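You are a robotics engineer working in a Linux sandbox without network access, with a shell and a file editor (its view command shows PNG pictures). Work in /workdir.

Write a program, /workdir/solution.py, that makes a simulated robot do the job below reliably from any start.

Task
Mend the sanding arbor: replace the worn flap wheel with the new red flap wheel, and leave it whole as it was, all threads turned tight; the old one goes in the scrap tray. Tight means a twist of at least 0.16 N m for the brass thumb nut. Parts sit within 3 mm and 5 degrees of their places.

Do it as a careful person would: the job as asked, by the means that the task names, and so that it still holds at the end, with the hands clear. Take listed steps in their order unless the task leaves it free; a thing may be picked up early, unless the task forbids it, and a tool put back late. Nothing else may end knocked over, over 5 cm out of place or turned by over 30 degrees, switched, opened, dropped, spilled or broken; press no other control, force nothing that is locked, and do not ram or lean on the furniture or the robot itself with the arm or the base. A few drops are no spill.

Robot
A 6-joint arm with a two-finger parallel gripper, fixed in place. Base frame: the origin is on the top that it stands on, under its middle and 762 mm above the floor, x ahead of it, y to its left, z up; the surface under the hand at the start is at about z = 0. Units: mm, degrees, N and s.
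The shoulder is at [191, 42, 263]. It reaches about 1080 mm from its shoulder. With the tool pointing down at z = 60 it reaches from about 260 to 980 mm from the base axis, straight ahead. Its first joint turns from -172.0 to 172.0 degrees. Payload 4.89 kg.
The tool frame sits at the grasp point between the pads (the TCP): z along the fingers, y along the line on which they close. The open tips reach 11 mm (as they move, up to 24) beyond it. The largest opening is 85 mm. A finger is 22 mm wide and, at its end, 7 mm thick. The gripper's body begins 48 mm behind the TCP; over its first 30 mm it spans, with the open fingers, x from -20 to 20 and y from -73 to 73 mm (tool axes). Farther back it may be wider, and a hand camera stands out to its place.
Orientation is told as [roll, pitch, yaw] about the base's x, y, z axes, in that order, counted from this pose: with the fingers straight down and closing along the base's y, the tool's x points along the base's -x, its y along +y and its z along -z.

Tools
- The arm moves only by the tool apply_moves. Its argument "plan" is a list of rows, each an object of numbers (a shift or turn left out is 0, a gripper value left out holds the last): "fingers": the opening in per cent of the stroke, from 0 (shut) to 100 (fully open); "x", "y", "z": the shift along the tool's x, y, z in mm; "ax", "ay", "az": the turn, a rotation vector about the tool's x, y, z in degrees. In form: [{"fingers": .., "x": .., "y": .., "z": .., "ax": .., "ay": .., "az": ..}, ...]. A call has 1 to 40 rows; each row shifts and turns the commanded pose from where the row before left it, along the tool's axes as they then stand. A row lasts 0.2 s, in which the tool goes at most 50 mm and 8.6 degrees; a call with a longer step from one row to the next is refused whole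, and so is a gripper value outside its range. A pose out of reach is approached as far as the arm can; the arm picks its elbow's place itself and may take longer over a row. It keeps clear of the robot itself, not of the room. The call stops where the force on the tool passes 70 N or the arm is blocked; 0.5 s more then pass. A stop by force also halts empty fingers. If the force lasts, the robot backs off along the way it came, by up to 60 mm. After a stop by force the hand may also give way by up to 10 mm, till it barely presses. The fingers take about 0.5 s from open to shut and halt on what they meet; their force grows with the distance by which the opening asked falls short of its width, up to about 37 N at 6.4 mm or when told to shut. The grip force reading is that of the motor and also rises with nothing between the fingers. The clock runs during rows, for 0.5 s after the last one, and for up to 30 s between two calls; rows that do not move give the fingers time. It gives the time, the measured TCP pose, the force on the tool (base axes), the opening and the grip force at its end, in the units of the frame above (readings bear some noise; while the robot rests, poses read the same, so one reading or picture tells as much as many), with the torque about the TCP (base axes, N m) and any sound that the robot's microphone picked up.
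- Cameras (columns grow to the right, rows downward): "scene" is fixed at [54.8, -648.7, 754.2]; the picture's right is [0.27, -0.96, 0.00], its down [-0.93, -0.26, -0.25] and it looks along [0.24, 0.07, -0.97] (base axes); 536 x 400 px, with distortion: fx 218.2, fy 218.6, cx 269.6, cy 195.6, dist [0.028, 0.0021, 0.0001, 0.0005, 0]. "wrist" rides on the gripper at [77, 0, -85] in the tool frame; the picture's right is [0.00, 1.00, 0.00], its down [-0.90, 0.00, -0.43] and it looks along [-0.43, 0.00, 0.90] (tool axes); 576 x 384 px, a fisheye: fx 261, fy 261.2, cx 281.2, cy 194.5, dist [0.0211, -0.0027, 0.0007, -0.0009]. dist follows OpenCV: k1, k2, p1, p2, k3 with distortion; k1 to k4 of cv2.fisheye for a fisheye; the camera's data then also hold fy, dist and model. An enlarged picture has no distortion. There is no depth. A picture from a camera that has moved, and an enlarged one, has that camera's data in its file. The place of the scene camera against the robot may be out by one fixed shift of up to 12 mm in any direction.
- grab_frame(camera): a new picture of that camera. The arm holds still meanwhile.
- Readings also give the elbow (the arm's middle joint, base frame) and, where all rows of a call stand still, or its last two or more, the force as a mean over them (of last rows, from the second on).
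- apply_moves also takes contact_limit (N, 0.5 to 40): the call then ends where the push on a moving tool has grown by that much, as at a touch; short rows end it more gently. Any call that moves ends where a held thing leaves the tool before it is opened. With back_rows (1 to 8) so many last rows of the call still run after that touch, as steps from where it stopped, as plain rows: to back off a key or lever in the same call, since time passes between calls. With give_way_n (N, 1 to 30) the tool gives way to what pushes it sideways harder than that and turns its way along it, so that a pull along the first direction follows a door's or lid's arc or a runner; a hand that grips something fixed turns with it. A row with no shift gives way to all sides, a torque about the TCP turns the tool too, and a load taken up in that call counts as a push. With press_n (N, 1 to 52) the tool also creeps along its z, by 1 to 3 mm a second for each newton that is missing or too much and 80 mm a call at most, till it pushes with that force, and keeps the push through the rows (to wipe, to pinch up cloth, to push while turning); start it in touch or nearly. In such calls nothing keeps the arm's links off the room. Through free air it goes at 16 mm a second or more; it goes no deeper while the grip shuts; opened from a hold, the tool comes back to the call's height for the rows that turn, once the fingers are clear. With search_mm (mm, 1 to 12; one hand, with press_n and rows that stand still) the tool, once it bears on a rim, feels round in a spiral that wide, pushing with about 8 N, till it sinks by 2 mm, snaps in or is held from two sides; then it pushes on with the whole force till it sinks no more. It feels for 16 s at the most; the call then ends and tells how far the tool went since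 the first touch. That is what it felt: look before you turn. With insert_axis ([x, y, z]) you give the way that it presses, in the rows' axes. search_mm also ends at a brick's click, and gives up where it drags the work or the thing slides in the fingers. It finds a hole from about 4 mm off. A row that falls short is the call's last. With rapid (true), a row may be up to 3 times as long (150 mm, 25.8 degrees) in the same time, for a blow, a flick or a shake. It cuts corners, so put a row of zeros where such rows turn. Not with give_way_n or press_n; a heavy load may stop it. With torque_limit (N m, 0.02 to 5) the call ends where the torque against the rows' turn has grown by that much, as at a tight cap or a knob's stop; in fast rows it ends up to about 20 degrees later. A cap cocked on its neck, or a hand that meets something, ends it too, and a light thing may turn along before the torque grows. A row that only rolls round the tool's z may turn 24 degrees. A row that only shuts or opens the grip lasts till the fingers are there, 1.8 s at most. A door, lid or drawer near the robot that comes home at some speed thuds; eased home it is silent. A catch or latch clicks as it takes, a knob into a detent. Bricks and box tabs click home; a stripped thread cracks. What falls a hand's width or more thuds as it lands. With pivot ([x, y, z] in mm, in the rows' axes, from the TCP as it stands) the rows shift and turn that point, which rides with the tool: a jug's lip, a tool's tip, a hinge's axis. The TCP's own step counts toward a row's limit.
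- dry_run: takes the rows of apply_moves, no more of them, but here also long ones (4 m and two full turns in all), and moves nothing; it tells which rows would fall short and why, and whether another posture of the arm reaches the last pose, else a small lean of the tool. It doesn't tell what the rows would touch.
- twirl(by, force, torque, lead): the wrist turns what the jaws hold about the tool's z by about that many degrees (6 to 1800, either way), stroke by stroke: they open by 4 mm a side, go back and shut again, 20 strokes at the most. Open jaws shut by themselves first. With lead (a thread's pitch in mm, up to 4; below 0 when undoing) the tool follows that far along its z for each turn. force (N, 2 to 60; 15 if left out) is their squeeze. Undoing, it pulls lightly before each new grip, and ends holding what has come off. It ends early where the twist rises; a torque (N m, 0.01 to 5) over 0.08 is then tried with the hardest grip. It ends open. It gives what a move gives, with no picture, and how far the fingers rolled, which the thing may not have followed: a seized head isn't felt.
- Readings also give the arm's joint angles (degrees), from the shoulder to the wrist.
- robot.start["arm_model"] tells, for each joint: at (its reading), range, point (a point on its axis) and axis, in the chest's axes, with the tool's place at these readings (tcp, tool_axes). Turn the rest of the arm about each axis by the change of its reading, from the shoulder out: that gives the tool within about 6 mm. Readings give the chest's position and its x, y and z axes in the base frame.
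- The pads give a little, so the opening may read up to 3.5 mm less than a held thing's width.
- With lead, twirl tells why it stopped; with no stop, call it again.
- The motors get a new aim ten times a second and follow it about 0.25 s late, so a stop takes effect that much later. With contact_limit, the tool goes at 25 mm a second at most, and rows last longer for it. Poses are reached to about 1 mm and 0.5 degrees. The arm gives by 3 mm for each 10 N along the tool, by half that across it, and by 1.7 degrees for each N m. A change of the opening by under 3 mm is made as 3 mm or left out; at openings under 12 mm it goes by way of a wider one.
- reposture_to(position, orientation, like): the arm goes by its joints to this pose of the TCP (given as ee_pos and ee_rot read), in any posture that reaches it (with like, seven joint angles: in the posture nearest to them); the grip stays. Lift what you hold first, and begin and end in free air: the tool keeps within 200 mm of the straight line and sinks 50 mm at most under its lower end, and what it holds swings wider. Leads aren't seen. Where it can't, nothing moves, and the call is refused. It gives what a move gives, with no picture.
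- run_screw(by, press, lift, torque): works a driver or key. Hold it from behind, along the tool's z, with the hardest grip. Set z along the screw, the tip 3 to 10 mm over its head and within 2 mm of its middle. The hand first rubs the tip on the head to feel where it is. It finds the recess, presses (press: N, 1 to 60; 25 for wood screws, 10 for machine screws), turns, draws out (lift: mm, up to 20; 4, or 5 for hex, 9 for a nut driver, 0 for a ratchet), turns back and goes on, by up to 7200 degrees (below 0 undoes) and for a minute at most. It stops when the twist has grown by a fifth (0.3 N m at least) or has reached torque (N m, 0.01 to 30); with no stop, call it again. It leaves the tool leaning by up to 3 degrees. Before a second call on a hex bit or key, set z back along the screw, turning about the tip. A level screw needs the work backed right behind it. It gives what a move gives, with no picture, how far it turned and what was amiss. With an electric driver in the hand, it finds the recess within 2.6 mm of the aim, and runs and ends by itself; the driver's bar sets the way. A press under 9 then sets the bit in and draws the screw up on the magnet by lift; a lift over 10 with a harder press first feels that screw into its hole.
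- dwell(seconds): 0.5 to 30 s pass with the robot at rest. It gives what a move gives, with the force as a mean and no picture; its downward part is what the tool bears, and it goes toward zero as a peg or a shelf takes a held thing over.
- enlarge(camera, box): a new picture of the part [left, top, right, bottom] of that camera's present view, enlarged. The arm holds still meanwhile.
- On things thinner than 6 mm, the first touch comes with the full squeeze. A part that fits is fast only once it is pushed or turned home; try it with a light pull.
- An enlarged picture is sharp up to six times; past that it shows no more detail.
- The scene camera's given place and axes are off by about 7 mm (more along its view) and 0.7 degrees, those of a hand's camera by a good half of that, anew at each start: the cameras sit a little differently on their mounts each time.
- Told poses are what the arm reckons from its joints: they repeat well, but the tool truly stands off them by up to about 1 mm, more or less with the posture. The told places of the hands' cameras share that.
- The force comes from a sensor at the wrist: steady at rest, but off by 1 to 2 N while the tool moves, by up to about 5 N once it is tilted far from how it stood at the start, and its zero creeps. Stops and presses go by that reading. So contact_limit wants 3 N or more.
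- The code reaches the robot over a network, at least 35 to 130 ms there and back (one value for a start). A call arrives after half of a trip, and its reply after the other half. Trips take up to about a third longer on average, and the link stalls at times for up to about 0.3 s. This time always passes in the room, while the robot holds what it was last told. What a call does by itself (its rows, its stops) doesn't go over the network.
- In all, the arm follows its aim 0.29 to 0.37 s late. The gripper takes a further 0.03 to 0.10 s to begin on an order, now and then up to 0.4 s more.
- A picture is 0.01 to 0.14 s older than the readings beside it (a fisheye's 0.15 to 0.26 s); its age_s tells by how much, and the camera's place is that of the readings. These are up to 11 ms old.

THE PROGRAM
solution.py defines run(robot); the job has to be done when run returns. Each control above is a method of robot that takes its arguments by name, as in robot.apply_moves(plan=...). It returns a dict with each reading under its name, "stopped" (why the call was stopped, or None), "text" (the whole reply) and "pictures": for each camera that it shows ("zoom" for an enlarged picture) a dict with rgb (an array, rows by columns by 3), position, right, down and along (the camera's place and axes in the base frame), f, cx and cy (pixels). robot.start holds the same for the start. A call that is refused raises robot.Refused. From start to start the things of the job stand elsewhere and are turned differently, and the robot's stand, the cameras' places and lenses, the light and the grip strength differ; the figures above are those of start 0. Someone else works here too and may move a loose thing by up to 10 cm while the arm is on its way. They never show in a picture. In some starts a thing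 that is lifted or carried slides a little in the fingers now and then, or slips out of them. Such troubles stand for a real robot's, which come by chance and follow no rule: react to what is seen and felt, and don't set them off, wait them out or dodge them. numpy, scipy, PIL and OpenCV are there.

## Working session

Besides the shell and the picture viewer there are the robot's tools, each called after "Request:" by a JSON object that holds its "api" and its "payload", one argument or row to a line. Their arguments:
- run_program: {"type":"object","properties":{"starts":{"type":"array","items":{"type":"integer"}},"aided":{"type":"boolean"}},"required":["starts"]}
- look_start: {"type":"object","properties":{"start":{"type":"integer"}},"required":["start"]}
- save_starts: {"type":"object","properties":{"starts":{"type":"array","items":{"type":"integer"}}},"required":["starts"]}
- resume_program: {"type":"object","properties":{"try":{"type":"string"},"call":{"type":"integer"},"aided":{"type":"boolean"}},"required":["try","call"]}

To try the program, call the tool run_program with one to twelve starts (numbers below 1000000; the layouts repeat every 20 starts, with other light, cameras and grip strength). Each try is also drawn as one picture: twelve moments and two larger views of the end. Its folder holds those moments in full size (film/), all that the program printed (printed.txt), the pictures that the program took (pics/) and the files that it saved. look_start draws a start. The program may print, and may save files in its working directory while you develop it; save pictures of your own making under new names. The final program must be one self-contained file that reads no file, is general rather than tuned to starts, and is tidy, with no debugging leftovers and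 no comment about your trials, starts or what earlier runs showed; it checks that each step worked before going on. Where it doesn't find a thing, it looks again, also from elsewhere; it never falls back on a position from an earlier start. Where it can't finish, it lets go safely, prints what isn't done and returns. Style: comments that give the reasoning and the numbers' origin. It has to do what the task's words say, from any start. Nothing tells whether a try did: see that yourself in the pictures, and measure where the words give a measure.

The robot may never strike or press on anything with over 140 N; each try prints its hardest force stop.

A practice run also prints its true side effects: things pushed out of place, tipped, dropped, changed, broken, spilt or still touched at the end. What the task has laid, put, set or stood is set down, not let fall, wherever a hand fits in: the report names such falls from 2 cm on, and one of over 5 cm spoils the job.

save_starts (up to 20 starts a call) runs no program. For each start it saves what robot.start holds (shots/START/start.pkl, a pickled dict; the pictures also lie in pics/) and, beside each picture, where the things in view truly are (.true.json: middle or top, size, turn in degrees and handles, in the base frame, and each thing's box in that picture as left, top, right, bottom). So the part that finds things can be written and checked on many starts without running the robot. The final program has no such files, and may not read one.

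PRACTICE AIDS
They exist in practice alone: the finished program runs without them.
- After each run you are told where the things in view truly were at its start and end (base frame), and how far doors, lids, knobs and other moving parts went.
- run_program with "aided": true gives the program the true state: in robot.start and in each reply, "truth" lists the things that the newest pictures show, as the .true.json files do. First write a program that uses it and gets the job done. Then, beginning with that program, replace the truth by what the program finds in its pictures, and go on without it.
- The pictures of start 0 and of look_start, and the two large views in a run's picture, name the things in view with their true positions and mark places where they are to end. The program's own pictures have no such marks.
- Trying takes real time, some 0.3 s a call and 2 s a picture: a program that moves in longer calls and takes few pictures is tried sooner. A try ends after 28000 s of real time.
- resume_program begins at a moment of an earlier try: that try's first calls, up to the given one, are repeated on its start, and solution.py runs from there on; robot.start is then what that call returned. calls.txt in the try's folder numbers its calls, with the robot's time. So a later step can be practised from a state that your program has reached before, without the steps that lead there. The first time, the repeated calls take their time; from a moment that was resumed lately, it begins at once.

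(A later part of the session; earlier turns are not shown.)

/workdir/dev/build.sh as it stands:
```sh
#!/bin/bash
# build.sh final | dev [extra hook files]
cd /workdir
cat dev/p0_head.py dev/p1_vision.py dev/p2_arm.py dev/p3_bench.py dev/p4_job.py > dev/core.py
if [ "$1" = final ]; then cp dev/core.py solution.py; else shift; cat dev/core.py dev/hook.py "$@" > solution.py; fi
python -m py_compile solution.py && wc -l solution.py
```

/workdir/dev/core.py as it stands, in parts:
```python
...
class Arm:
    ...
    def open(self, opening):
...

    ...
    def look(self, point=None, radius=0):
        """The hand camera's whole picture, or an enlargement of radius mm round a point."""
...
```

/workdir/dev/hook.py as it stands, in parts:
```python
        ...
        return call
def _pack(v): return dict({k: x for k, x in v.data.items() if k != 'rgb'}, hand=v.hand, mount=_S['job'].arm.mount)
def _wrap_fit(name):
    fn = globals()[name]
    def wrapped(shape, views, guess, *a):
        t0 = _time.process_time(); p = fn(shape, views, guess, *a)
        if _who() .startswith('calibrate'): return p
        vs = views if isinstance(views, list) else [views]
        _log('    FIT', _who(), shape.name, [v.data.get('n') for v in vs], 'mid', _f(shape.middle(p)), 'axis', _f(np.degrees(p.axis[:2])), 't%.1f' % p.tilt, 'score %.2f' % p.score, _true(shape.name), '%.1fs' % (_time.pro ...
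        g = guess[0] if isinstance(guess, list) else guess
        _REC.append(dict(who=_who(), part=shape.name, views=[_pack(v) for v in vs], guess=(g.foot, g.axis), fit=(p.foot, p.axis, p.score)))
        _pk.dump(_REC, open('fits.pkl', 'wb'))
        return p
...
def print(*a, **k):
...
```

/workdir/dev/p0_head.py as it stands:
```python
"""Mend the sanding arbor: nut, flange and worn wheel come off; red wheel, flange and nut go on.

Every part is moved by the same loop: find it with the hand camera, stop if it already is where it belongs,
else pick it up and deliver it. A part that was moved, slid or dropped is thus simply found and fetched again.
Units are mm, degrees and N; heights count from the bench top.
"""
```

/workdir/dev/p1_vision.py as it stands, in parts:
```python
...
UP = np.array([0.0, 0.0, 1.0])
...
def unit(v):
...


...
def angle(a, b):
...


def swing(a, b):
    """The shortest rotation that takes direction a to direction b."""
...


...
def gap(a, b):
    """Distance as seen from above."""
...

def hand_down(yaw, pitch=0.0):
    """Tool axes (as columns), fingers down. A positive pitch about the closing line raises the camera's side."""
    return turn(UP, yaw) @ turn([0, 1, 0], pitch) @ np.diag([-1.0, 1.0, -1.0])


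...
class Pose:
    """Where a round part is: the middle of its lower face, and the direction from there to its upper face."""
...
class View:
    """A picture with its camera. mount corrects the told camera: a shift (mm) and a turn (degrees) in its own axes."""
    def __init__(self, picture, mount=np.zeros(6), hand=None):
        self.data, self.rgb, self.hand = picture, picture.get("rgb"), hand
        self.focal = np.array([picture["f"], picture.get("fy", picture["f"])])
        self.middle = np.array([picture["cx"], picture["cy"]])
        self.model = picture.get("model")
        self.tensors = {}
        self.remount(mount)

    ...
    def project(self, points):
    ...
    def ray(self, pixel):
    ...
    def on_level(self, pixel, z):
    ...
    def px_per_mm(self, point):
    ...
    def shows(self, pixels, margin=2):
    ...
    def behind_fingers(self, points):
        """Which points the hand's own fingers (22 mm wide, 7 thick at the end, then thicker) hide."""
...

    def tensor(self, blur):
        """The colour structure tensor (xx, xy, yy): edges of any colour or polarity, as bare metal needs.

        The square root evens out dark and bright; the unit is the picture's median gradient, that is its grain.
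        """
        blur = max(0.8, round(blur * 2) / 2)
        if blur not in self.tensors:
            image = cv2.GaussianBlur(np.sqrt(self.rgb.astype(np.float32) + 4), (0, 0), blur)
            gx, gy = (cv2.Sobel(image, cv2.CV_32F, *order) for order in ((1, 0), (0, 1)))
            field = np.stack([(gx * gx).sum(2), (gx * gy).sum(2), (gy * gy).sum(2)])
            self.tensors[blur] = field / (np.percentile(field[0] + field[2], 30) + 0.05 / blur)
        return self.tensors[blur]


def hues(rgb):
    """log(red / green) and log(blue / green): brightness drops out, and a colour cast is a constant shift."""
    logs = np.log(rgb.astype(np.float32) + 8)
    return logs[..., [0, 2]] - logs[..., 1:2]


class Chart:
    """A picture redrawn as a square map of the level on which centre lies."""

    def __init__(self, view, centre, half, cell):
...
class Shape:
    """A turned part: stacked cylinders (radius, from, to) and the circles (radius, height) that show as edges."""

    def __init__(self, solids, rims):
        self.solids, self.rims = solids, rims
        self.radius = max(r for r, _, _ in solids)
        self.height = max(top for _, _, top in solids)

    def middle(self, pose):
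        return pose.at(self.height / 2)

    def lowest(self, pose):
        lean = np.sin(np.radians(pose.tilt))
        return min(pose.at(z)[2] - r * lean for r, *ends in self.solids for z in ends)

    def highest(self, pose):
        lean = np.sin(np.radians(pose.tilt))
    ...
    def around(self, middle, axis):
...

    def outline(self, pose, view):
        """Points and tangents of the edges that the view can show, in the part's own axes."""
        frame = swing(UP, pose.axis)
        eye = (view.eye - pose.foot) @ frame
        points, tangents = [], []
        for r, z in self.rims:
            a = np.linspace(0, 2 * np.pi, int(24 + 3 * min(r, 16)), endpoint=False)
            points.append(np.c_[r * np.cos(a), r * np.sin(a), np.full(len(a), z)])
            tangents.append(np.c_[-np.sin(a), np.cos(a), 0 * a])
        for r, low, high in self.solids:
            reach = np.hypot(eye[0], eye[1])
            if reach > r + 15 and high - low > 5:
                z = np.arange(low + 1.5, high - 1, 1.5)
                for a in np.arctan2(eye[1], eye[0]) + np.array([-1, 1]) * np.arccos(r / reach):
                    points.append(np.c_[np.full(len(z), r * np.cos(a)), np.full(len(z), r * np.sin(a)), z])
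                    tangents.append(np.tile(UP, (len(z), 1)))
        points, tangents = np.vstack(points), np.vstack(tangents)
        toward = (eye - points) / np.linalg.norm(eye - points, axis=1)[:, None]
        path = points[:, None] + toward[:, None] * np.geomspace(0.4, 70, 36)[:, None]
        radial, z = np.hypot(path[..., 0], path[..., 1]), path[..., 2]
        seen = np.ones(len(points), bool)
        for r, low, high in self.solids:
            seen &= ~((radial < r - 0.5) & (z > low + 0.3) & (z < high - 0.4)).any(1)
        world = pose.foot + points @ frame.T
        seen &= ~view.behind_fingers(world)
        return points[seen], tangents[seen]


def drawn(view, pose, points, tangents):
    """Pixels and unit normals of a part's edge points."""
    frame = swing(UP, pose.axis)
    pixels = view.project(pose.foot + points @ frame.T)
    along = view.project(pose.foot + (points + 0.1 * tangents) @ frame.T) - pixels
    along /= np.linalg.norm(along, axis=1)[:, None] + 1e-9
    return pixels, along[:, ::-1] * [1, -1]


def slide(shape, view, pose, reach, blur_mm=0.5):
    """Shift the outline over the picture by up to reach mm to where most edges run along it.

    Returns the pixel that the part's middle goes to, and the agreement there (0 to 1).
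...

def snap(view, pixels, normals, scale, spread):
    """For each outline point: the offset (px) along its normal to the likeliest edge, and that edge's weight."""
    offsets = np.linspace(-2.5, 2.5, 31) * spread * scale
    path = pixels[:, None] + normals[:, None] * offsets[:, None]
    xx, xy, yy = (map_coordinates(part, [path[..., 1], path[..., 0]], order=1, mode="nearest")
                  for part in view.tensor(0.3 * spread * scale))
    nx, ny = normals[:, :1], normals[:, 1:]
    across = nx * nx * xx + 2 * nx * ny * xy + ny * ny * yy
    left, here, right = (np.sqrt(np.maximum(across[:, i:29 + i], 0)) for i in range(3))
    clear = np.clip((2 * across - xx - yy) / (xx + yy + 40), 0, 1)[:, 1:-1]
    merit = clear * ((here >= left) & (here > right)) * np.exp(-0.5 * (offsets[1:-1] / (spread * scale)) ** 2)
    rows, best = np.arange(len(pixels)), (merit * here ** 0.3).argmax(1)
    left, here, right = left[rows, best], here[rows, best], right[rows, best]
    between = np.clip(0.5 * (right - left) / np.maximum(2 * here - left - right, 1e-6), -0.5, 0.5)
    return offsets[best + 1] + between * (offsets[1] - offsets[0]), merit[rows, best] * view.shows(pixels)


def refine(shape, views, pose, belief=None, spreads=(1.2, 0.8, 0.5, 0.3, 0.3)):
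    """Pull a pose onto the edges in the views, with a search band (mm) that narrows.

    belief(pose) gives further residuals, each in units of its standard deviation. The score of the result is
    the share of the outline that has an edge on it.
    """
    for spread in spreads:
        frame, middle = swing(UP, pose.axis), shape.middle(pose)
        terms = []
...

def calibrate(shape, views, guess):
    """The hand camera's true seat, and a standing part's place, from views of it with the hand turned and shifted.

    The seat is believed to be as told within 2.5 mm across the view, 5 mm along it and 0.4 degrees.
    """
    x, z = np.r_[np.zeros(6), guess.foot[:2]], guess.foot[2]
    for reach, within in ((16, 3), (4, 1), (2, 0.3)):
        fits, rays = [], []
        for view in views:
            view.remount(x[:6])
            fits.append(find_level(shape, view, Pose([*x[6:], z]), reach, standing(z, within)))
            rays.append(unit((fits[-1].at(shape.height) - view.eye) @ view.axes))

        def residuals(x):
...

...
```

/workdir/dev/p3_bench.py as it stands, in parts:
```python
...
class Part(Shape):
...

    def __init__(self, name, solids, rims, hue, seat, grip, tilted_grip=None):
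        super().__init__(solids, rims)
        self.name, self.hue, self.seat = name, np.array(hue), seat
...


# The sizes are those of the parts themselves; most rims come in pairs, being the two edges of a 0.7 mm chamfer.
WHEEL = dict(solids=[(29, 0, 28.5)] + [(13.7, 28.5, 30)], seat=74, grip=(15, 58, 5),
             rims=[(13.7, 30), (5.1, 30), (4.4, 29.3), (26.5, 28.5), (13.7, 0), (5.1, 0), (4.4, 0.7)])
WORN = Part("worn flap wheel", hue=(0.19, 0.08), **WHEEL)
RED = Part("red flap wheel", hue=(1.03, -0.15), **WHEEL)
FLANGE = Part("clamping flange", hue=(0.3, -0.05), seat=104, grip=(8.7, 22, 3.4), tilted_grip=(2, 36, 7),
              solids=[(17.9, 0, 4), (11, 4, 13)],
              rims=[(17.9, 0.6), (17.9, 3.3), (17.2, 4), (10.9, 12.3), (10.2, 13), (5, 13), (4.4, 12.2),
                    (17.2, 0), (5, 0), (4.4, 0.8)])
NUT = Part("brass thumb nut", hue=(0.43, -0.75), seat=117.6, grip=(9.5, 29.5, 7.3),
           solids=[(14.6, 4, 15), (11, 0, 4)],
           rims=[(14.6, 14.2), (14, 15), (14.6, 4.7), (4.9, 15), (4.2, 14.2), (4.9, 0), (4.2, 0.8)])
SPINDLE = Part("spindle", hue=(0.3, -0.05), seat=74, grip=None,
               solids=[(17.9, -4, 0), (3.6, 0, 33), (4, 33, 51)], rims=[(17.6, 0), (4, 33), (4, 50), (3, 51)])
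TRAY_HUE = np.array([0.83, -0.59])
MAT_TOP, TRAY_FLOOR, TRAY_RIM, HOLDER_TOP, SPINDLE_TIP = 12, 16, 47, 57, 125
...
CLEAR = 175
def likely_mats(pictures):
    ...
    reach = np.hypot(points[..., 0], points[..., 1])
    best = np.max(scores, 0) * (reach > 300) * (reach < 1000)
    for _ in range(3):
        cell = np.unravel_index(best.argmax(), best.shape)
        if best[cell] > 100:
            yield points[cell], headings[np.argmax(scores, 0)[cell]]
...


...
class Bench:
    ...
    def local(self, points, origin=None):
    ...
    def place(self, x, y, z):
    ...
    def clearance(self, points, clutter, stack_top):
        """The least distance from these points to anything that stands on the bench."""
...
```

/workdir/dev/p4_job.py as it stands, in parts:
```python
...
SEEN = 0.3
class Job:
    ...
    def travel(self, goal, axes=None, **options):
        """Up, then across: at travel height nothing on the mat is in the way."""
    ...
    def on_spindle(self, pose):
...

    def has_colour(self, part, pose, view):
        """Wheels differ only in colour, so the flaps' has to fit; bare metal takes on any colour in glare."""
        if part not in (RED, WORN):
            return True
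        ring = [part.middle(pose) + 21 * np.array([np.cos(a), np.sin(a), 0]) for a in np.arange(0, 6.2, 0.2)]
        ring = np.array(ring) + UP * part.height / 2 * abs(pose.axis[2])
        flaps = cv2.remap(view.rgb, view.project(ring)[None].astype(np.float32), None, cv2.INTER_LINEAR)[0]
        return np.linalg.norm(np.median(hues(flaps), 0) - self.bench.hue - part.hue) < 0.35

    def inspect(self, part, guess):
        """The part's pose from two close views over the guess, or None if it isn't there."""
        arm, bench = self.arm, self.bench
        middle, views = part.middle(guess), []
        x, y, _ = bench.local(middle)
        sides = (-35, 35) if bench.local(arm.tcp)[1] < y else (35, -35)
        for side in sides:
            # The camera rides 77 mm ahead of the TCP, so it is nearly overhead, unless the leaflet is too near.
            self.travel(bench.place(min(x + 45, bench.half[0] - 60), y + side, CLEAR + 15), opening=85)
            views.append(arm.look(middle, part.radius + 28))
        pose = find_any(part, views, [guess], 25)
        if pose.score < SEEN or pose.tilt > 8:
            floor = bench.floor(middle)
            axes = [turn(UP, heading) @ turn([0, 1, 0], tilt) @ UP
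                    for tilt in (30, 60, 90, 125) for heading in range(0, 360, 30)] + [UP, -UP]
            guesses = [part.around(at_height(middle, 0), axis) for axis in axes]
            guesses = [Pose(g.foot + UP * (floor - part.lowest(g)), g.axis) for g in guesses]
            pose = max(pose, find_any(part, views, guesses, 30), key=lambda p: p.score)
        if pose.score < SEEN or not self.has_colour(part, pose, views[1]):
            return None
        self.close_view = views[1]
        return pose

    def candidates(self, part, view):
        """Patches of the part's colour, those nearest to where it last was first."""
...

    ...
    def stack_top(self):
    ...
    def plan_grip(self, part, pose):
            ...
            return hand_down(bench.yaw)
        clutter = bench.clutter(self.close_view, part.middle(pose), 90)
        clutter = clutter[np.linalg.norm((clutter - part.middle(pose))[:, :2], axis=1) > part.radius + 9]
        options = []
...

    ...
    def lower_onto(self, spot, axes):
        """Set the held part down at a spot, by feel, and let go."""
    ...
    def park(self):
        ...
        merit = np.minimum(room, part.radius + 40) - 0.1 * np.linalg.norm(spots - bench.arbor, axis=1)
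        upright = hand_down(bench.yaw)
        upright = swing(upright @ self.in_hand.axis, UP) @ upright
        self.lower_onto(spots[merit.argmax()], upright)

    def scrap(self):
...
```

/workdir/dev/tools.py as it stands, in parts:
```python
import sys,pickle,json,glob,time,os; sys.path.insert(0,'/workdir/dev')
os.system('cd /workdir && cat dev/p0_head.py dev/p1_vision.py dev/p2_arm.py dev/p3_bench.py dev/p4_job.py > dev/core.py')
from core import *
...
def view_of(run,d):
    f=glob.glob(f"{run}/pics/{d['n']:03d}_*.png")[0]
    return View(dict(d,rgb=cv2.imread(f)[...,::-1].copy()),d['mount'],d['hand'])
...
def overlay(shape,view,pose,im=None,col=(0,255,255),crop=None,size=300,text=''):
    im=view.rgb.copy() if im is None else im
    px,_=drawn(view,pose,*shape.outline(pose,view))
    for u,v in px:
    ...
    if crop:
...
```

View /tmp/a.png

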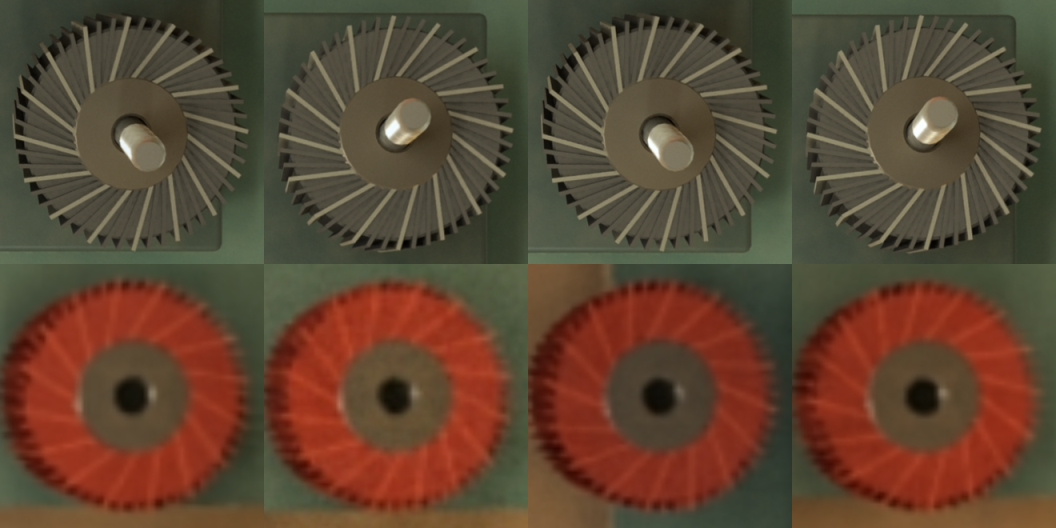

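```bash
cd /workdir && python - <<'E'
import re
p='dev/p1_vision.py'; s=open(p).read()
a=s.index('    def tensor(self, blur):'); b=s.index('def hues(rgb):')
s=s[:a]+'''    def tensor(self, blur):
        """The colour structure tensor (xx, xy, yy): edges of any colour or polarity, as bare metal needs.

        The square root evens out dark and bright; the unit is the picture's noise, taken from its flat areas.
        """
        blur = max(0.8, round(blur * 2) / 2)
        if blur not in self.memo:
            image = cv2.GaussianBlur(np.sqrt(self.rgb.astype(np.float32) + 4), (0, 0), blur)
            gx, gy = (cv2.Sobel(image, cv2.CV_32F, *order) for order in ((1, 0), (0, 1)))
            field = np.stack([(gx * gx).sum(2), (gx * gy).sum(2), (gy * gy).sum(2)])
            self.memo[blur] = field / (np.percentile(field[0] + field[2], 30) + 0.05 / blur)
        return self.memo[blur]

    def grain(self, scale, smear):
        """The direction across the lines within smear mm, as a complex number of twice its angle, 1 long if clear."""
        key = round(scale), smear
        if key not in self.memo:
            xx, xy, yy = (cv2.GaussianBlur(part, (0, 0), smear * scale) for part in self.tensor(0.3 * scale))
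            self.memo[key] = (xx - yy + 2j * xy) / (xx + yy + 8)
        return self.memo[key]


'''+s[b:]
s=s.replace("self.tensors = {}","self.memo = {}")
s=s.replace('''    """A turned part: stacked cylinders (radius, from, to) and the circles (radius, height) that show as edges."""

    def __init__(self, solids, rims):
        self.solids, self.rims = solids, rims
''','''    """A turned part: stacked cylinders (radius, from, to) and the circles (radius, height) that show as edges.

    The flaps of a wheel show on its faces as lines that all touch one circle, of radius flaps.
    """

    def __init__(self, solids, rims, flaps=0):
        self.solids, self.rims, self.flaps = solids, rims, flaps
''')
a=s.index('    def outline(self, pose, view):'); b=s.index('def snap(view')
s=s[:a]+'''    def outline(self, pose, view):
        """The lines that the view can show, in the part's own axes: points, tangents, and which ones are flaps."""
        frame = swing(UP, pose.axis)
        eye = (view.eye - pose.foot) @ frame
        lines = []
        for r, z in self.rims:
            a = np.linspace(0, 2 * np.pi, int(24 + 3 * min(r, 16)), endpoint=False)
            lines.append(np.c_[ring(r, a, z), ring(1, a + np.pi / 2, 0), 0 * a])
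        reach, bearing = np.hypot(eye[0], eye[1]), np.arctan2(eye[1], eye[0])
        for r, low, high in self.solids:
            if reach > r + 15 and high - low > 5:
                a, z = np.meshgrid(bearing + np.array([-1, 1]) * np.arccos(r / reach), np.arange(low + 1.5, high - 1, 1.5))
                lines.append(np.c_[ring(r, a.ravel(), z.ravel()), ring(0, a.ravel(), 1), 0 * a.ravel()])
        if self.flaps:
            a = np.linspace(0, 2 * np.pi, 36, endpoint=False)
            for r in (18, 20.5, 23):
                lines += [np.c_[ring(r, a, z), ring(1, a + np.arcsin(self.flaps / r), 0), 0 * a + 1]
                          for z in self.solids[0][1:]]
        lines = np.vstack(lines)
        points = lines[:, :3]
        toward = (eye - points) / np.linalg.norm(eye - points, axis=1)[:, None]
        path = points[:, None] + toward[:, None] * np.geomspace(0.4, 70, 36)[:, None]
        radial, z = np.hypot(path[..., 0], path[..., 1]), path[..., 2]
        seen = ~view.behind_fingers(pose.foot + points @ frame.T)
        for r, low, high in self.solids:
            seen &= ~((radial < r - 0.5) & (z > low + 0.3) & (z < high - 0.4)).any(1)
        return points[seen], lines[seen, 3:6], lines[seen, 6] > 0


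def drawn(view, pose, points, tangents):
    """Pixels and unit normals of a part's lines."""
    frame = swing(UP, pose.axis)
    pixels = view.project(pose.foot + points @ frame.T)
    along = view.project(pose.foot + (points + 0.1 * tangents) @ frame.T) - pixels
    along /= np.linalg.norm(along, axis=1)[:, None] + 1e-9
    return pixels, along[:, ::-1] * [1, -1]


def slide(shape, view, pose, reach, smear):
    """Shift the outline over the picture by up to reach mm to where the picture's lines run along it best.

    Returns the pixel that the part's middle goes to, and the agreement there (1 at best).
    """
    middle = shape.middle(pose)
    scale = view.px_per_mm(middle)
    step = max(1, int(smear * scale))
    pixels, normals = drawn(view, pose, *shape.outline(pose, view)[:2])
    near = view.shows(pixels, -reach * scale)
    if near.sum() < 20:
        return view.project(middle), 0.0
    n = int(reach * scale / step) + 1
    field = np.pad(view.grain(scale, smear)[::step, ::step], 2 * n + 2)
    votes = np.zeros((2 * n + 1, 2 * n + 1))
    for (u, v), (nx, ny) in zip(np.rint(pixels[near] / step).astype(int) + n + 2, normals[near]):
        votes += (field[v:v + 2 * n + 1, u:u + 2 * n + 1] * complex(nx, -ny) ** 2).real
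    v, u = np.unravel_index(votes.argmax(), votes.shape)
    return view.project(middle) + step * np.array([u - n, v - n]), votes.max() / len(pixels)


'''+s[b:]
s=s.replace('''def hand_down(yaw''','''def ring(radius, angles, z):
    return np.stack(np.broadcast_arrays(radius * np.cos(angles), radius * np.sin(angles), z), -1)


def hand_down(yaw''',1)
a=s.index('def refine(shape'); b=s.index('def calibrate(')
s=s[:a]+'''def matches(shape, view, pose, spread):
    """Points of the part, the picture's lines on which they should lie (a pixel and a normal per mm), and weights.

    A rim's point belongs on the nearest edge. A flap's line, as the picture shows it, has to touch the flaps' circle.
    """
    points, tangents, flap = shape.outline(pose, view)
    pixels, normals = drawn(view, pose, points, tangents)
    scale = view.px_per_mm(shape.middle(pose))
    offsets, weights = snap(view, pixels, normals, scale, max(spread, 0.9 / scale))
    if flap.any():
        grain = map_coordinates(view.grain(scale, 1.0), pixels[flap].T[::-1], order=1)
        astray = np.angle(grain * (normals[flap] @ [1, -1j]) ** 2, deg=True) / 2
        offsets[flap], weights[flap] = 0, np.abs(grain) * np.exp(-0.5 * (astray / (6 + 4 * spread)) ** 2)
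        normals[flap] = ring(1, np.angle(grain) / 2, 0)[:, :2]
        points[flap] -= tangents[flap] * (points[flap] * tangents[flap]).sum(1)[:, None]
    return points, pixels + normals * offsets[:, None], normals / scale, weights


def refine(shape, views, pose, belief=None, spreads=(1.2, 0.8, 0.5, 0.3, 0.3)):
    """Pull a pose onto the lines in the views, with a search band (mm) that narrows.

    belief(pose) gives further residuals, each in units of its standard deviation. The score of the result is
    the share of the outline that has a line on it.
    """
    for spread in spreads:
        frame, middle = swing(UP, pose.axis), shape.middle(pose)
        terms = [(view, *matches(shape, view, pose, spread)) for view in views]

        def moved(x):
            tipped = Rotation.from_rotvec(frame[:, :2] @ x[3:], degrees=True).as_matrix() @ frame
            return shape.around(middle + x[:3], tipped[:, 2]), tipped

        def residuals(x):
            trial, tipped = moved(x)
            # Neighbouring points err together, so each counts as if good to 1 mm only.
            parts = [np.sqrt(w) * ((view.project(trial.foot + p @ tipped.T) - goal) * n).sum(1)
                     for view, p, goal, n, w in terms]
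            return np.concatenate(parts + [0.02 * x] + ([belief(trial)] if belief else []))

        x, base = np.zeros(5), residuals(np.zeros(5))
        slopes = np.array([(residuals(x + 0.01 * e) - base) / 0.01 for e in np.eye(5)]).T
        pose = moved(np.linalg.lstsq(slopes, -base, rcond=None)[0])[0]
    weights = np.concatenate([term[4] for term in terms])
    pose.score = float(weights.sum() / max(len(weights), 40))
    return pose


def standing(z, within=0.3):
    """The belief that a part stands upright on a face at height z."""
    return lambda pose: np.r_[pose.axis[:2] / np.radians(0.3), (pose.foot[2] - z) / within]


def find_level(shape, view, guess, reach, belief):
    """Fit a part that is within reach of the guess, about as high and turned alike."""
    pose = guess
    for limit, smear in ((reach, 0.8), (2, 0.3)):
        pixel, _ = slide(shape, view, pose, limit, smear)
        pose = shape.around(view.on_level(pixel, shape.middle(pose)[2]), pose.axis)
    return refine(shape, [view], pose, belief)


def slide_in_all(shape, views, pose, reach, smear):
    """Slide the outline in each view and put the part where the rays meet; if they miss each other, the score is 0."""
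    found = [slide(shape, view, pose, reach, smear) for view in views]
    across = [np.eye(3) - np.outer(ray, ray) for ray in (view.ray(px) for view, (px, _) in zip(views, found))]
    middle = np.linalg.lstsq(sum(across), sum(a @ view.eye for a, view in zip(across, views)), rcond=None)[0]
    if max(np.linalg.norm(a @ (middle - view.eye)) for a, view in zip(across, views)) > 3:
        return Pose(pose.foot, pose.axis, 0.0)
    result = shape.around(middle, pose.axis)
    result.score = np.mean([score for _, score in found])
    return result


def find_any(shape, views, middle, reach):
    """The likeliest pose of a part within reach of a point, however it lies.

    On a level face it stands upright, stands on its head or lies on its side; else it leans on something.
    Each of these is rarer than the one before and has more freedom to fit, so it has to score somewhat better.
    """
    def axes(*tilts):
        return [ring(np.sin(t), a, np.cos(t)) for t in np.radians(tilts) for a in np.radians(range(0, 360, 30))]

    def level(pose):
        return pose.axis[:2] / np.radians(0.1)

    def sideways(pose):
        return pose.axis[2:] / np.radians(0.1)

    best = Pose(middle)
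    for handicap, belief, guesses in ((0, level, [UP]), (0.03, level, [-UP]), (0.06, sideways, axes(90)),
                                      (0.08, None, axes(20, 45, 70, 110, 135, 160))):
        rough = [slide_in_all(shape, views, shape.around(middle, axis), reach, 1.0) for axis in guesses]
        for pose in sorted(rough, key=lambda p: -p.score)[:4]:
            if pose.score > 0:
                pose = refine(shape, views, pose, belief, spreads=(1.5, 1.2))
                pose = refine(shape, views, slide_in_all(shape, views, pose, 2, 0.3), belief)
                pose.score -= handicap
                best = max(best, pose, key=lambda p: p.score)
    return best


'''+s[b:]
open(p,'w').write(s)

p='dev/p3_bench.py'; s=open(p).read()
s=s.replace('''hue, seat, grip, tilted_grip=None):
        super().__init__(solids, rims)''','''hue, seat, grip, tilted_grip=None, flaps=0):
        super().__init__(solids, rims, flaps)''')
s=s.replace('''solids=[(29, 0, 28.5)] + [(13.7, 28.5, 30)], seat=74, grip=(15, 58, 5),
             rims=[(13.7, 30), (5.1, 30), (4.4, 29.3), (26.5, 28.5), (13.7, 0), (5.1, 0), (4.4, 0.7)])''','''solids=[(29, 1.5, 28.5), (13.7, 0, 30)], flaps=8.4, seat=74, grip=(15, 58, 5),
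             rims=[(13.7, 30), (5.1, 30), (4.4, 29.3), (26.5, 28.5), (13.7, 0), (5.1, 0), (4.4, 0.7), (26.5, 1.5)])''')
s=s.replace("(4.9, 0), (4.2, 0.8)])\nSPINDLE","(4.9, 0), (4.2, 0.8), (10.9, 0.7), (10.2, 0)])\nSPINDLE")
open(p,'w').write(s)

p='dev/p4_job.py'; s=open(p).read()
a=s.index('    def has_colour('); b=s.index('    def candidates(')
s=s[:a]+'''    def has_colour(self, part, pose, view):
        """The wheels differ only in colour, so the flaps' has to fit; bare metal takes on any colour in glare."""
        if not part.flaps:
            return True
        toward = unit(view.eye - part.middle(pose))
        flaps = part.middle(pose) + ring(19, np.arange(0, 6.2, 0.2), 15) @ swing(UP, toward).T
        flaps = cv2.remap(view.rgb, view.project(flaps)[None].astype(np.float32), None, cv2.INTER_LINEAR)[0]
        hue = np.median(hues(flaps), 0) - self.bench.hue
        return min((part.hue, (RED if part is WORN else WORN).hue, BLUE_HUE),
                   key=lambda other: np.linalg.norm(hue - other)) is part.hue

    def inspect(self, part, guess):
        """The part's pose from two slanting views of the guess, or None if it isn't there."""
        arm, bench = self.arm, self.bench
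        middle, axes, height = part.middle(guess), hand_down(bench.yaw), CLEAR + 15
        rise = height - arm.eye[2] - middle[2]
        eyes = [middle + rise * bench.axes @ slant for slant in ([-0.15, 0.45, 1], [-0.15, -0.45, 1], [-0.55, 0, 1])]
        # Of the three, the two whose lines of sight pass the arbor widest.
        sight = [middle + np.linspace(25 / rise, 0.6, 12)[:, None] * (eye - middle) for eye in eyes]
        room = [min(bench.clearance(line, [], self.stack_top()), part.radius) for line in sight]
        del eyes[2 if self.on_spindle(guess) else 2 - np.argmin(room[::-1])]
        views = []
        for eye in sorted(eyes, key=lambda eye: gap(eye, arm.tcp)):
            x, y, _ = bench.local(eye - axes @ arm.eye)
            self.travel(bench.place(min(x, bench.half[0] - 60), y, height), opening=85)
            views.append(arm.look(middle, part.radius + 28))
        pose = find_any(part, views, middle, 28)
        if pose.score < SEEN or part.lowest(pose) < -4 or not self.has_colour(part, pose, views[1]):
            return None
        return pose

'''+s[b:]
s=s.replace('''        clutter = bench.clutter(self.close_view, part.middle(pose), 90)
''','''        x, y, _ = bench.local(part.middle(pose))
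        self.travel(bench.place(min(x + 60, bench.half[0] - 60), y, CLEAR + 15), opening=85)
        clutter = bench.clutter(self.arm.look(), part.middle(pose), 90)
''')
s=s.replace('''        upright = hand_down(bench.yaw)
        upright = swing(upright @ self.in_hand.axis, UP) @ upright
        self.lower_onto(spots[merit.argmax()], upright)
''','''        pitch = min(np.arange(-20, 21), key=lambda p: angle(hand_down(0, p) @ self.in_hand.axis, UP))
        self.lower_onto(spots[merit.argmax()], hand_down(bench.yaw, pitch))
''')
open(p,'w').write(s)
p='dev/p3_bench.py'; s=open(p).read()
s=s.replace("TRAY_HUE = np.array([0.83, -0.59])","TRAY_HUE, BLUE_HUE = np.array([0.83, -0.59]), np.array([-0.3, 0.69])")
s=s.replace("    best = np.max(scores, 0) * (reach > 300) * (reach < 1000)\n","    best = np.max(scores, 0) * (reach > 300) * (reach < 1000)\n    least = max(100, 0.6 * best.max())\n").replace("if best[cell] > 100:","if best[cell] > least:")
open(p,'w').write(s)

p='dev/hook.py'; s=open(p).read()
s=s.replace("def _pack(v): return","def _pack(v):\n    cv2.imwrite('v%03d.png' % v.data.get('n', 0), v.rgb[..., ::-1])\n    return")
s=s.replace("guess=(g.foot, g.axis)","guess=(g.foot, g.axis) if isinstance(g, Pose) else g")
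open(p,'w').write(s)
p='dev/tools.py'; s=open(p).read()
s=s.replace('''f=glob.glob(f"{run}/pics/{d['n']:03d}_*.png")[0]''','''f=f"{run}/v{d['n']:03d}.png"''').replace("*shape.outline(pose,view))","*shape.outline(pose,view)[:2])")
open(p,'w').write(s)
E
cat > /tmp/t.py <<'E'
import sys; sys.path.insert(0,'dev')
from tools import *
def load(run,n,mount):
    d=json.load(open(f'{run}/pics/{n:03d}_zoom.json')); d['rgb']=cv2.imread(f'{run}/pics/{n:03d}_zoom.png')[...,::-1].copy()
    return View(d,np.array(mount))
m=[-1.39,0.81,-1.26,0.02,0.18,0.06]
for part,ns,mid in ((WORN,(85,87),[150,-725,89]),(WORN,(92,94),[140,-715,89]),(FLANGE,(81,83),[245,-760,18]),(WORN,(101,103),[380,-720,27]),(WORN,(81,83),[245,-760,18]),(NUT,(81,83),[245,-760,18])):
    vs=[load('runs/012_start0',n,m) for n in ns]; t=time.time()
    p=find_any(part,vs,np.array(mid,float),28); print(part.name,ns,part.middle(p),np.degrees(p.axis[:2]),'%.1f %.2f %.1fs'%(p.tilt,p.score,time.time()-t))
E
python /tmp/t.py; grep "FIT" runs/012_start0/log.txt | sed -n 10,18p | cut -c1-170
```

```text
worn flap wheel (85, 87) [ 144.68 -719.58   88.86] [-0. -0.] 0.0 0.51 1.8s
worn flap wheel (92, 94) [ 144.63 -719.64   89.15] [0.   0.01] 0.0 0.53 1.7s
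clamping flange (81, 83) [ 253.54 -762.54   19.16] [-0.01  0.  ] 0.0 0.64 1.4s
worn flap wheel (101, 103) [ 343.63 -710.79   29.58] [-48.96   8.88] 119.7 0.19 1.7s
worn flap wheel (81, 83) [ 253.28 -762.59   13.77] [-0. -0.] 0.0 0.11 1.9s
brass thumb nut (81, 83) [ 256.35 -762.85   17.8 ] [20.99 -2.41] 158.4 0.31 1.5s
    FIT measure_in_hand<pick clamping flange [61] mid [144.6 -719.5 157.2] axis [-0.6 0.3] t0.7 score 0.81 TRUE [145 -719 157] y-89 t0 0.1s
    FIT inspect<locate clamping flange [70, 72] mid [253.6 -762.6 19.1] axis [-0.7 0.1] t0.7 score 0.64 TRUE [254 -763 19] y-89 t0 0.5s
    FIT inspect<locate worn flap wheel [74, 76] mid [144.6 -719.8 95.6] axis [-2.3 0.0] t2.3 score 0.19 TRUE [145 -720 89] y-90 t0 0.3s
    FIT inspect<locate worn flap wheel [74, 76] mid [137.3 -693.7 90.7] axis [22.0 43.1] t122.4 score 0.21 TRUE [145 -720 89] y-90 t0 0.8s
    FIT inspect<locate worn flap wheel [81, 83] mid [144.6 -719.7 98.4] axis [-1.0 1.1] t1.5 score 0.19 TRUE [145 -720 89] y-90 t0 0.3s
    FIT inspect<locate worn flap wheel [81, 83] mid [121.3 -713.4 77.4] axis [-26.9 37.9] t125.8 score 0.22 TRUE [145 -720 89] y-90 t0 0.9s
    FIT inspect<locate worn flap wheel [85, 87] mid [245.6 -761.9 11.7] axis [28.7 -3.1] t30.2 score 0.22 TRUE [145 -720 89] y-90 t0 0.3s
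    FIT inspect<locate worn flap wheel [85, 87] mid [245.6 -761.9 11.7] axis [28.7 -3.1] t30.2 score 0.22 TRUE [145 -720 89] y-90 t0 0.7s
    FIT inspect<locate worn flap wheel [89, 91] mid [361.8 -713.9 15.0] axis [0.0 0.0] t0.0 score 0.00 TRUE [145 -720 89] y-90 t0 0.1s
```

```bash
cd /workdir && dev/build.sh dev
```

```text
1247 solution.py
```

Request:
{"api": "run_program", "payload": {
  "starts": [0,1,2,3,4,5],
  "aided": true
}}

```text
start 0: the program ran to its end; ended at 347 s after 95 calls; force stops 0; side effects: wheel worn is still touched; picture: runs/013_start0/film.png
truly, at the start (base frame, mm): red flap wheel middle [235.0, -500.0, 27.0], turned 171.0 degrees; clamping flange middle [145.0, -720.0, 111.0], turned -90.0 degrees; brass thumb nut middle [145.0, -720.0, 125.0], turned -90.0 degrees; worn flap wheel middle [145.0, -720.0, 89.0], turned -90.0 degrees; scrap tray top [145.0, -925.0, 16.0], turned -90.0 degrees; drill bit middle [300.0, -269.0, 65.0], turned -90.0 degrees; drill bit middle [300.0, -217.0, 65.0], turned -90.0 degrees; drill bit middle [300.0, -191.0, 65.0], turned -90.0 degrees; drill power switch middle [425.0, -318.0, 46.0], turned to 0.0 degrees (shut 0.0, open 90.0); extraction switch middle [425.0, -402.0, 46.0], turned to 0.0 degrees (shut 0.0, open 90.0); bit stand middle [300.0, -230.0, 20.0], turned -90.0 degrees; blue flap wheel middle [100.0, -530.0, 27.0], turned -90.0 degrees
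truly, at the end (base frame, mm): red flap wheel middle [235.0, -500.0, 27.0], turned 171.0 degrees; clamping flange middle [154.0, -603.0, 19.0], turned -90.0 degrees; brass thumb nut middle [244.0, -752.0, 20.0], turned -86.0 degrees; worn flap wheel middle [144.0, -908.0, 178.0], turned -90.0 degrees; scrap tray top [145.0, -925.0, 16.0], turned -90.0 degrees; scrap tray middle [145.0, -925.0, 30.0], turned -90.0 degrees; arbor holder middle [145.0, -720.0, 69.0], turned -90.0 degrees; flap wheel board middle [200.0, -720.0, 15.0], turned -90.0 degrees; flap wheel leaflet middle [444.0, -702.0, 143.0], turned -91.0 degrees; blue flap wheel middle [100.0, -530.0, 27.0], turned -90.0 degrees
truly, parts that move: drill power switch turns from 0 (shut) to 90 (open) degrees: 0 at the start, 0 to 0 on the way, 0 at the end; extraction switch turns from 0 (shut) to 90 (open) degrees: 0 at the start, 0 to 0 on the way, 0 at the end
worn flap wheel: the hand didn't get to its goal; looking again
the hand didn't get to its goal. Not done: put the worn wheel in the tray, put on the red wheel, put on the flange, put on the nut, tighten the nut

start 1: the program ran to its end; ended at 371 s after 117 calls; force stops 0; side effects: none; picture: runs/013_start1/film.png
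truly, at the start (base frame, mm): red flap wheel middle [255.0, -381.0, 27.0], turned 31.0 degrees; clamping flange middle [195.0, -620.0, 111.0], turned -90.0 degrees; brass thumb nut middle [195.0, -620.0, 125.0], turned -90.0 degrees; worn flap wheel middle [195.0, -620.0, 89.0], turned -90.0 degrees; scrap tray top [195.0, -825.0, 16.0], turned -90.0 degrees; extraction switch middle [475.0, -302.0, 46.0], turned to 0.0 degrees (shut 0.0, open 90.0); flap wheel leaflet middle [497.0, -627.0, 143.0], turned -91.0 degrees; drill power switch middle [475.0, -218.0, 46.0], turned to 0.0 degrees (shut 0.0, open 90.0); drill bit middle [350.0, -169.0, 65.0], turned -90.0 degrees; drill bit middle [350.0, -117.0, 65.0], turned -90.0 degrees; blue flap wheel middle [150.0, -430.0, 27.0], turned -90.0 degrees; drill bit middle [350.0, -91.0, 65.0], turned -90.0 degrees; bit stand middle [350.0, -130.0, 20.0], turned -90.0 degrees; flap wheel board middle [250.0, -620.0, 15.0], turned -90.0 degrees; arbor holder middle [195.0, -620.0, 69.0], turned -90.0 degrees
truly, at the end (base frame, mm): red flap wheel middle [255.0, -381.0, 27.0], turned 31.0 degrees; clamping flange middle [297.0, -572.0, 19.0], turned -90.0 degrees; brass thumb nut middle [297.0, -652.0, 20.0], turned -87.0 degrees; worn flap wheel middle [194.0, -824.0, 31.0], turned -90.0 degrees; scrap tray top [195.0, -825.0, 16.0], turned -90.0 degrees; scrap tray middle [195.0, -825.0, 30.0], turned -90.0 degrees; arbor holder middle [195.0, -620.0, 69.0], turned -90.0 degrees; flap wheel board middle [250.0, -620.0, 15.0], turned -90.0 degrees; flap wheel leaflet middle [497.0, -627.0, 143.0], turned -91.0 degrees
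truly, parts that move: extraction switch turns from 0 (shut) to 90 (open) degrees: 0 at the start, 0 to 0 on the way, 0 at the end; drill power switch turns from 0 (shut) to 90 (open) degrees: 0 at the start, 0 to 0 on the way, 0 at the end
worn flap wheel: the hand didn't get to its goal; looking again
worn flap wheel: the hand didn't get to its goal; looking again
worn flap wheel: the hand didn't get to its goal; looking again
worn flap wheel: the hand didn't get to its goal; looking again
worn flap wheel: the hand didn't get to its goal; looking again
worn flap wheel: the hand didn't get to its goal; looking again
worn flap wheel: the hand didn't get to its goal; looking again
worn flap wheel: the hand didn't get to its goal; looking again
worn flap wheel: the hand didn't get to its goal; looking again
the worn flap wheel couldn't be put in its place. Not done: put the worn wheel in the tray, put on the red wheel, put on the flange, put on the nut, tighten the nut

start 2: the program ran to its end; ended at 286 s after 62 calls; force stops 0; side effects: none; picture: runs/013_start2/film.png
truly, at the start (base frame, mm): red flap wheel middle [356.0, -620.0, 27.0], turned 122.0 degrees; clamping flange middle [245.0, -720.0, 111.0], turned -90.0 degrees; brass thumb nut middle [245.0, -720.0, 125.0], turned -90.0 degrees; worn flap wheel middle [245.0, -720.0, 89.0], turned -90.0 degrees; scrap tray top [245.0, -925.0, 16.0], turned -90.0 degrees; drill bit middle [400.0, -269.0, 65.0], turned -90.0 degrees; drill bit middle [400.0, -217.0, 65.0], turned -90.0 degrees; drill bit middle [400.0, -191.0, 65.0], turned -90.0 degrees; drill power switch middle [525.0, -318.0, 46.0], turned to 0.0 degrees (shut 0.0, open 90.0); bit stand middle [400.0, -230.0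, 20.0], turned -90.0 degrees; extraction switch middle [525.0, -402.0, 46.0], turned to 0.0 degrees (shut 0.0, open 90.0); blue flap wheel middle [200.0, -530.0, 27.0], turned -90.0 degrees; flap wheel leaflet middle [545.0, -676.0, 143.0], turned -89.0 degrees
truly, at the end (base frame, mm): red flap wheel middle [356.0, -620.0, 27.0], turned 122.0 degrees; clamping flange middle [245.0, -720.0, 111.0], turned -90.0 degrees; brass thumb nut middle [349.0, -752.0, 20.0], turned -87.0 degrees; worn flap wheel middle [245.0, -719.0, 89.0], turned -90.0 degrees; scrap tray top [245.0, -925.0, 16.0], turned -90.0 degrees; scrap tray middle [245.0, -925.0, 30.0], turned -90.0 degrees; flap wheel board middle [300.0, -720.0, 15.0], turned -90.0 degrees; arbor holder middle [245.0, -719.0, 69.0], turned -90.0 degrees; flap wheel leaflet middle [545.0, -676.0, 143.0], turned -89.0 degrees; blue flap wheel middle [200.0, -530.0, 27.0], turned -90.0 degrees
truly, parts that move: drill power switch turns from 0 (shut) to 90 (open) degrees: 0 at the start, 0 to 0 on the way, 0 at the end; extraction switch turns from 0 (shut) to 90 (open) degrees: 0 at the start, 0 to 0 on the way, 0 at the end
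brass thumb nut: the hand didn't get to its goal; looking again
brass thumb nut: the hand didn't get to its goal; looking again
brass thumb nut: the hand didn't get to its goal; looking again
brass thumb nut: the hand didn't get to its goal; looking again
brass thumb nut: the hand didn't get to its goal; looking again
brass thumb nut: the hand didn't get to its goal; looking again
brass thumb nut: the hand didn't get to its goal; looking again
brass thumb nut: the hand didn't get to its goal; looking again
brass thumb nut: the hand didn't get to its goal; looking again
the brass thumb nut couldn't be put in its place. Not done: take off the nut, take off the flange, put the worn wheel in the tray, put on the red wheel, put on the flange, put on the nut, tighten the nut

start 3: the program ran to its end; ended at 353 s after 113 calls; force stops 0; side effects: none; picture: runs/013_start3/film.png
truly, at the start (base frame, mm): red flap wheel middle [298.0, -518.0, 27.0], turned -30.0 degrees; clamping flange middle [195.0, -670.0, 111.0], turned -90.0 degrees; brass thumb nut middle [195.0, -670.0, 125.0], turned -90.0 degrees; worn flap wheel middle [195.0, -670.0, 89.0], turned -90.0 degrees; scrap tray top [195.0, -875.0, 16.0], turned -90.0 degrees; extraction switch middle [475.0, -352.0, 46.0], turned to 0.0 degrees (shut 0.0, open 90.0); drill bit middle [350.0, -219.0, 65.0], turned -90.0 degrees; drill power switch middle [475.0, -268.0, 46.0], turned to 0.0 degrees (shut 0.0, open 90.0); flap wheel leaflet middle [493.0, -686.0, 143.0], turned -90.0 degrees; blue flap wheel middle [150.0, -480.0, 27.0], turned -90.0 degrees; drill bit middle [350.0, -167.0, 65.0], turned -90.0 degrees; drill bit middle [350.0, -141.0, 65.0], turned -90.0 degrees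; bit stand middle [350.0, -180.0, 20.0], turned -90.0 degrees; flap wheel board middle [250.0, -670.0, 15.0], turned -90.0 degrees; arbor holder middle [195.0, -670.0, 69.0], turned -90.0 degrees
truly, at the end (base frame, mm): red flap wheel middle [298.0, -518.0, 27.0], turned -30.0 degrees; clamping flange middle [194.0, -561.0, 19.0], turned -90.0 degrees; brass thumb nut middle [299.0, -631.0, 20.0], turned -83.0 degrees; worn flap wheel middle [200.0, -864.0, 31.0], turned -90.0 degrees; scrap tray top [195.0, -875.0, 16.0], turned -90.0 degrees; scrap tray middle [195.0, -875.0, 30.0], turned -90.0 degrees; arbor holder middle [195.0, -670.0, 69.0], turned -90.0 degrees; flap wheel board middle [250.0, -670.0, 15.0], turned -90.0 degrees; flap wheel leaflet middle [493.0, -686.0, 143.0], turned -90.0 degrees
truly, parts that move: extraction switch turns from 0 (shut) to 90 (open) degrees: 0 at the start, 0 to 0 on the way, 0 at the end; drill power switch turns from 0 (shut) to 90 (open) degrees: 0 at the start, 0 to 0 on the way, 0 at the end
worn flap wheel: the hand didn't get to its goal; looking again
worn flap wheel: the hand didn't get to its goal; looking again
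worn flap wheel: the hand didn't get to its goal; looking again
worn flap wheel: the hand didn't get to its goal; looking again
worn flap wheel: the hand didn't get to its goal; looking again
worn flap wheel: the hand didn't get to its goal; looking again
worn flap wheel: the hand didn't get to its goal; looking again
worn flap wheel: the hand didn't get to its goal; looking again
worn flap wheel: the hand didn't get to its goal; looking again
the worn flap wheel couldn't be put in its place. Not done: put the worn wheel in the tray, put on the red wheel, put on the flange, put on the nut, tighten the nut

start 4: the program ran to its end; ended at 369 s after 114 calls; force stops 0; side effects: none; picture: runs/013_start4/film.png
truly, at the start (base frame, mm): red flap wheel middle [316.0, -450.0, 27.0], turned 103.0 degrees; clamping flange middle [195.0, -670.0, 111.0], turned -90.0 degrees; brass thumb nut middle [195.0, -670.0, 125.0], turned -90.0 degrees; worn flap wheel middle [195.0, -670.0, 89.0], turned -90.0 degrees; scrap tray top [195.0, -875.0, 16.0], turned -90.0 degrees; blue flap wheel middle [150.0, -480.0, 27.0], turned -90.0 degrees; arbor holder middle [195.0, -670.0, 69.0], turned -90.0 degrees; flap wheel board middle [250.0, -670.0, 15.0], turned -90.0 degrees; drill bit middle [350.0, -219.0, 65.0], turned -90.0 degrees
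truly, at the end (base frame, mm): red flap wheel middle [316.0, -450.0, 27.0], turned 103.0 degrees; clamping flange middle [297.0, -614.0, 19.0], turned -90.0 degrees; brass thumb nut middle [297.0, -694.0, 20.0], turned -81.0 degrees; worn flap wheel middle [197.0, -872.0, 31.0], turned -90.0 degrees; scrap tray top [195.0, -875.0, 16.0], turned -90.0 degrees; scrap tray middle [195.0, -875.0, 30.0], turned -90.0 degrees; arbor holder middle [195.0, -669.0, 69.0], turned -90.0 degrees; flap wheel board middle [250.0, -670.0, 15.0], turned -90.0 degrees; flap wheel leaflet middle [490.0, -670.0, 143.0], turned -90.0 degrees
truly, parts that move: extraction switch turns from 0 (shut) to 90 (open) degrees: 0 at the start, 0 to 0 on the way, 0 at the end; drill power switch turns from 0 (shut) to 90 (open) degrees: 0 at the start, 0 to 0 on the way, 0 at the end
worn flap wheel: the hand didn't get to its goal; looking again
worn flap wheel: the hand didn't get to its goal; looking again
worn flap wheel: the hand didn't get to its goal; looking again
worn flap wheel: the hand didn't get to its goal; looking again
worn flap wheel: the hand didn't get to its goal; looking again
worn flap wheel: the hand didn't get to its goal; looking again
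worn flap wheel: the hand didn't get to its goal; looking again
worn flap wheel: the hand didn't get to its goal; looking again
worn flap wheel: the hand didn't get to its goal; looking again
the worn flap wheel couldn't be put in its place. Not done: put the worn wheel in the tray, put on the red wheel, put on the flange, put on the nut, tighten the nut

start 5: the program ran to its end; ended at 393 s after 144 calls; force stops 0; side effects: none; picture: runs/013_start5/film.png
truly, at the start (base frame, mm): red flap wheel middle [93.0, -657.0, 25.0], turned -164.0 degrees; clamping flange middle [195.0, -670.0, 111.0], turned -90.0 degrees; brass thumb nut middle [195.0, -670.0, 125.0], turned -90.0 degrees; worn flap wheel middle [195.0, -670.0, 89.0], turned -90.0 degrees; scrap tray top [195.0, -875.0, 16.0], turned -90.0 degrees; blue flap wheel middle [150.0, -480.0, 27.0], turned -90.0 degrees; arbor holder middle [195.0, -670.0, 69.0], turned -90.0 degrees; flap wheel board middle [250.0, -670.0, 15.0], turned -90.0 degrees
truly, at the end (base frame, mm): red flap wheel middle [92.0, -657.0, 25.0], turned -165.0 degrees; clamping flange middle [210.0, -548.0, 19.0], turned -92.0 degrees; brass thumb nut middle [300.0, -684.0, 20.0], turned -89.0 degrees; worn flap wheel middle [200.0, -873.0, 31.0], turned -91.0 degrees; scrap tray top [195.0, -875.0, 16.0], turned -90.0 degrees; scrap tray middle [195.0, -875.0, 30.0], turned -90.0 degrees; arbor holder middle [195.0, -669.0, 69.0], turned -90.0 degrees; flap wheel board middle [250.0, -670.0, 15.0], turned -90.0 degrees; flap wheel leaflet middle [490.0, -670.0, 143.0], turned -90.0 degrees
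truly, parts that move: extraction switch turns from 0 (shut) to 90 (open) degrees: 0 at the start, 0 to 0 on the way, 0 at the end; drill power switch turns from 0 (shut) to 90 (open) degrees: 0 at the start, 0 to 0 on the way, 0 at the end
clamping flange: the part slipped out of the fingers; looking again
clamping flange: the part slipped out of the fingers; looking again
clamping flange: the part slipped out of the fingers; looking again
worn flap wheel: the hand didn't get to its goal; looking again
worn flap wheel: the hand didn't get to its goal; looking again
worn flap wheel: the hand didn't get to its goal; looking again
worn flap wheel: the hand didn't get to its goal; looking again
worn flap wheel: the hand didn't get to its goal; looking again
worn flap wheel: the hand didn't get to its goal; looking again
worn flap wheel: the hand didn't get to its goal; looking again
worn flap wheel: the hand didn't get to its goal; looking again
worn flap wheel: the hand didn't get to its goal; looking again
the worn flap wheel couldn't be put in its place. Not done: put the worn wheel in the tray, put on the red wheel, put on the flange, put on the nut, tighten the nut
```

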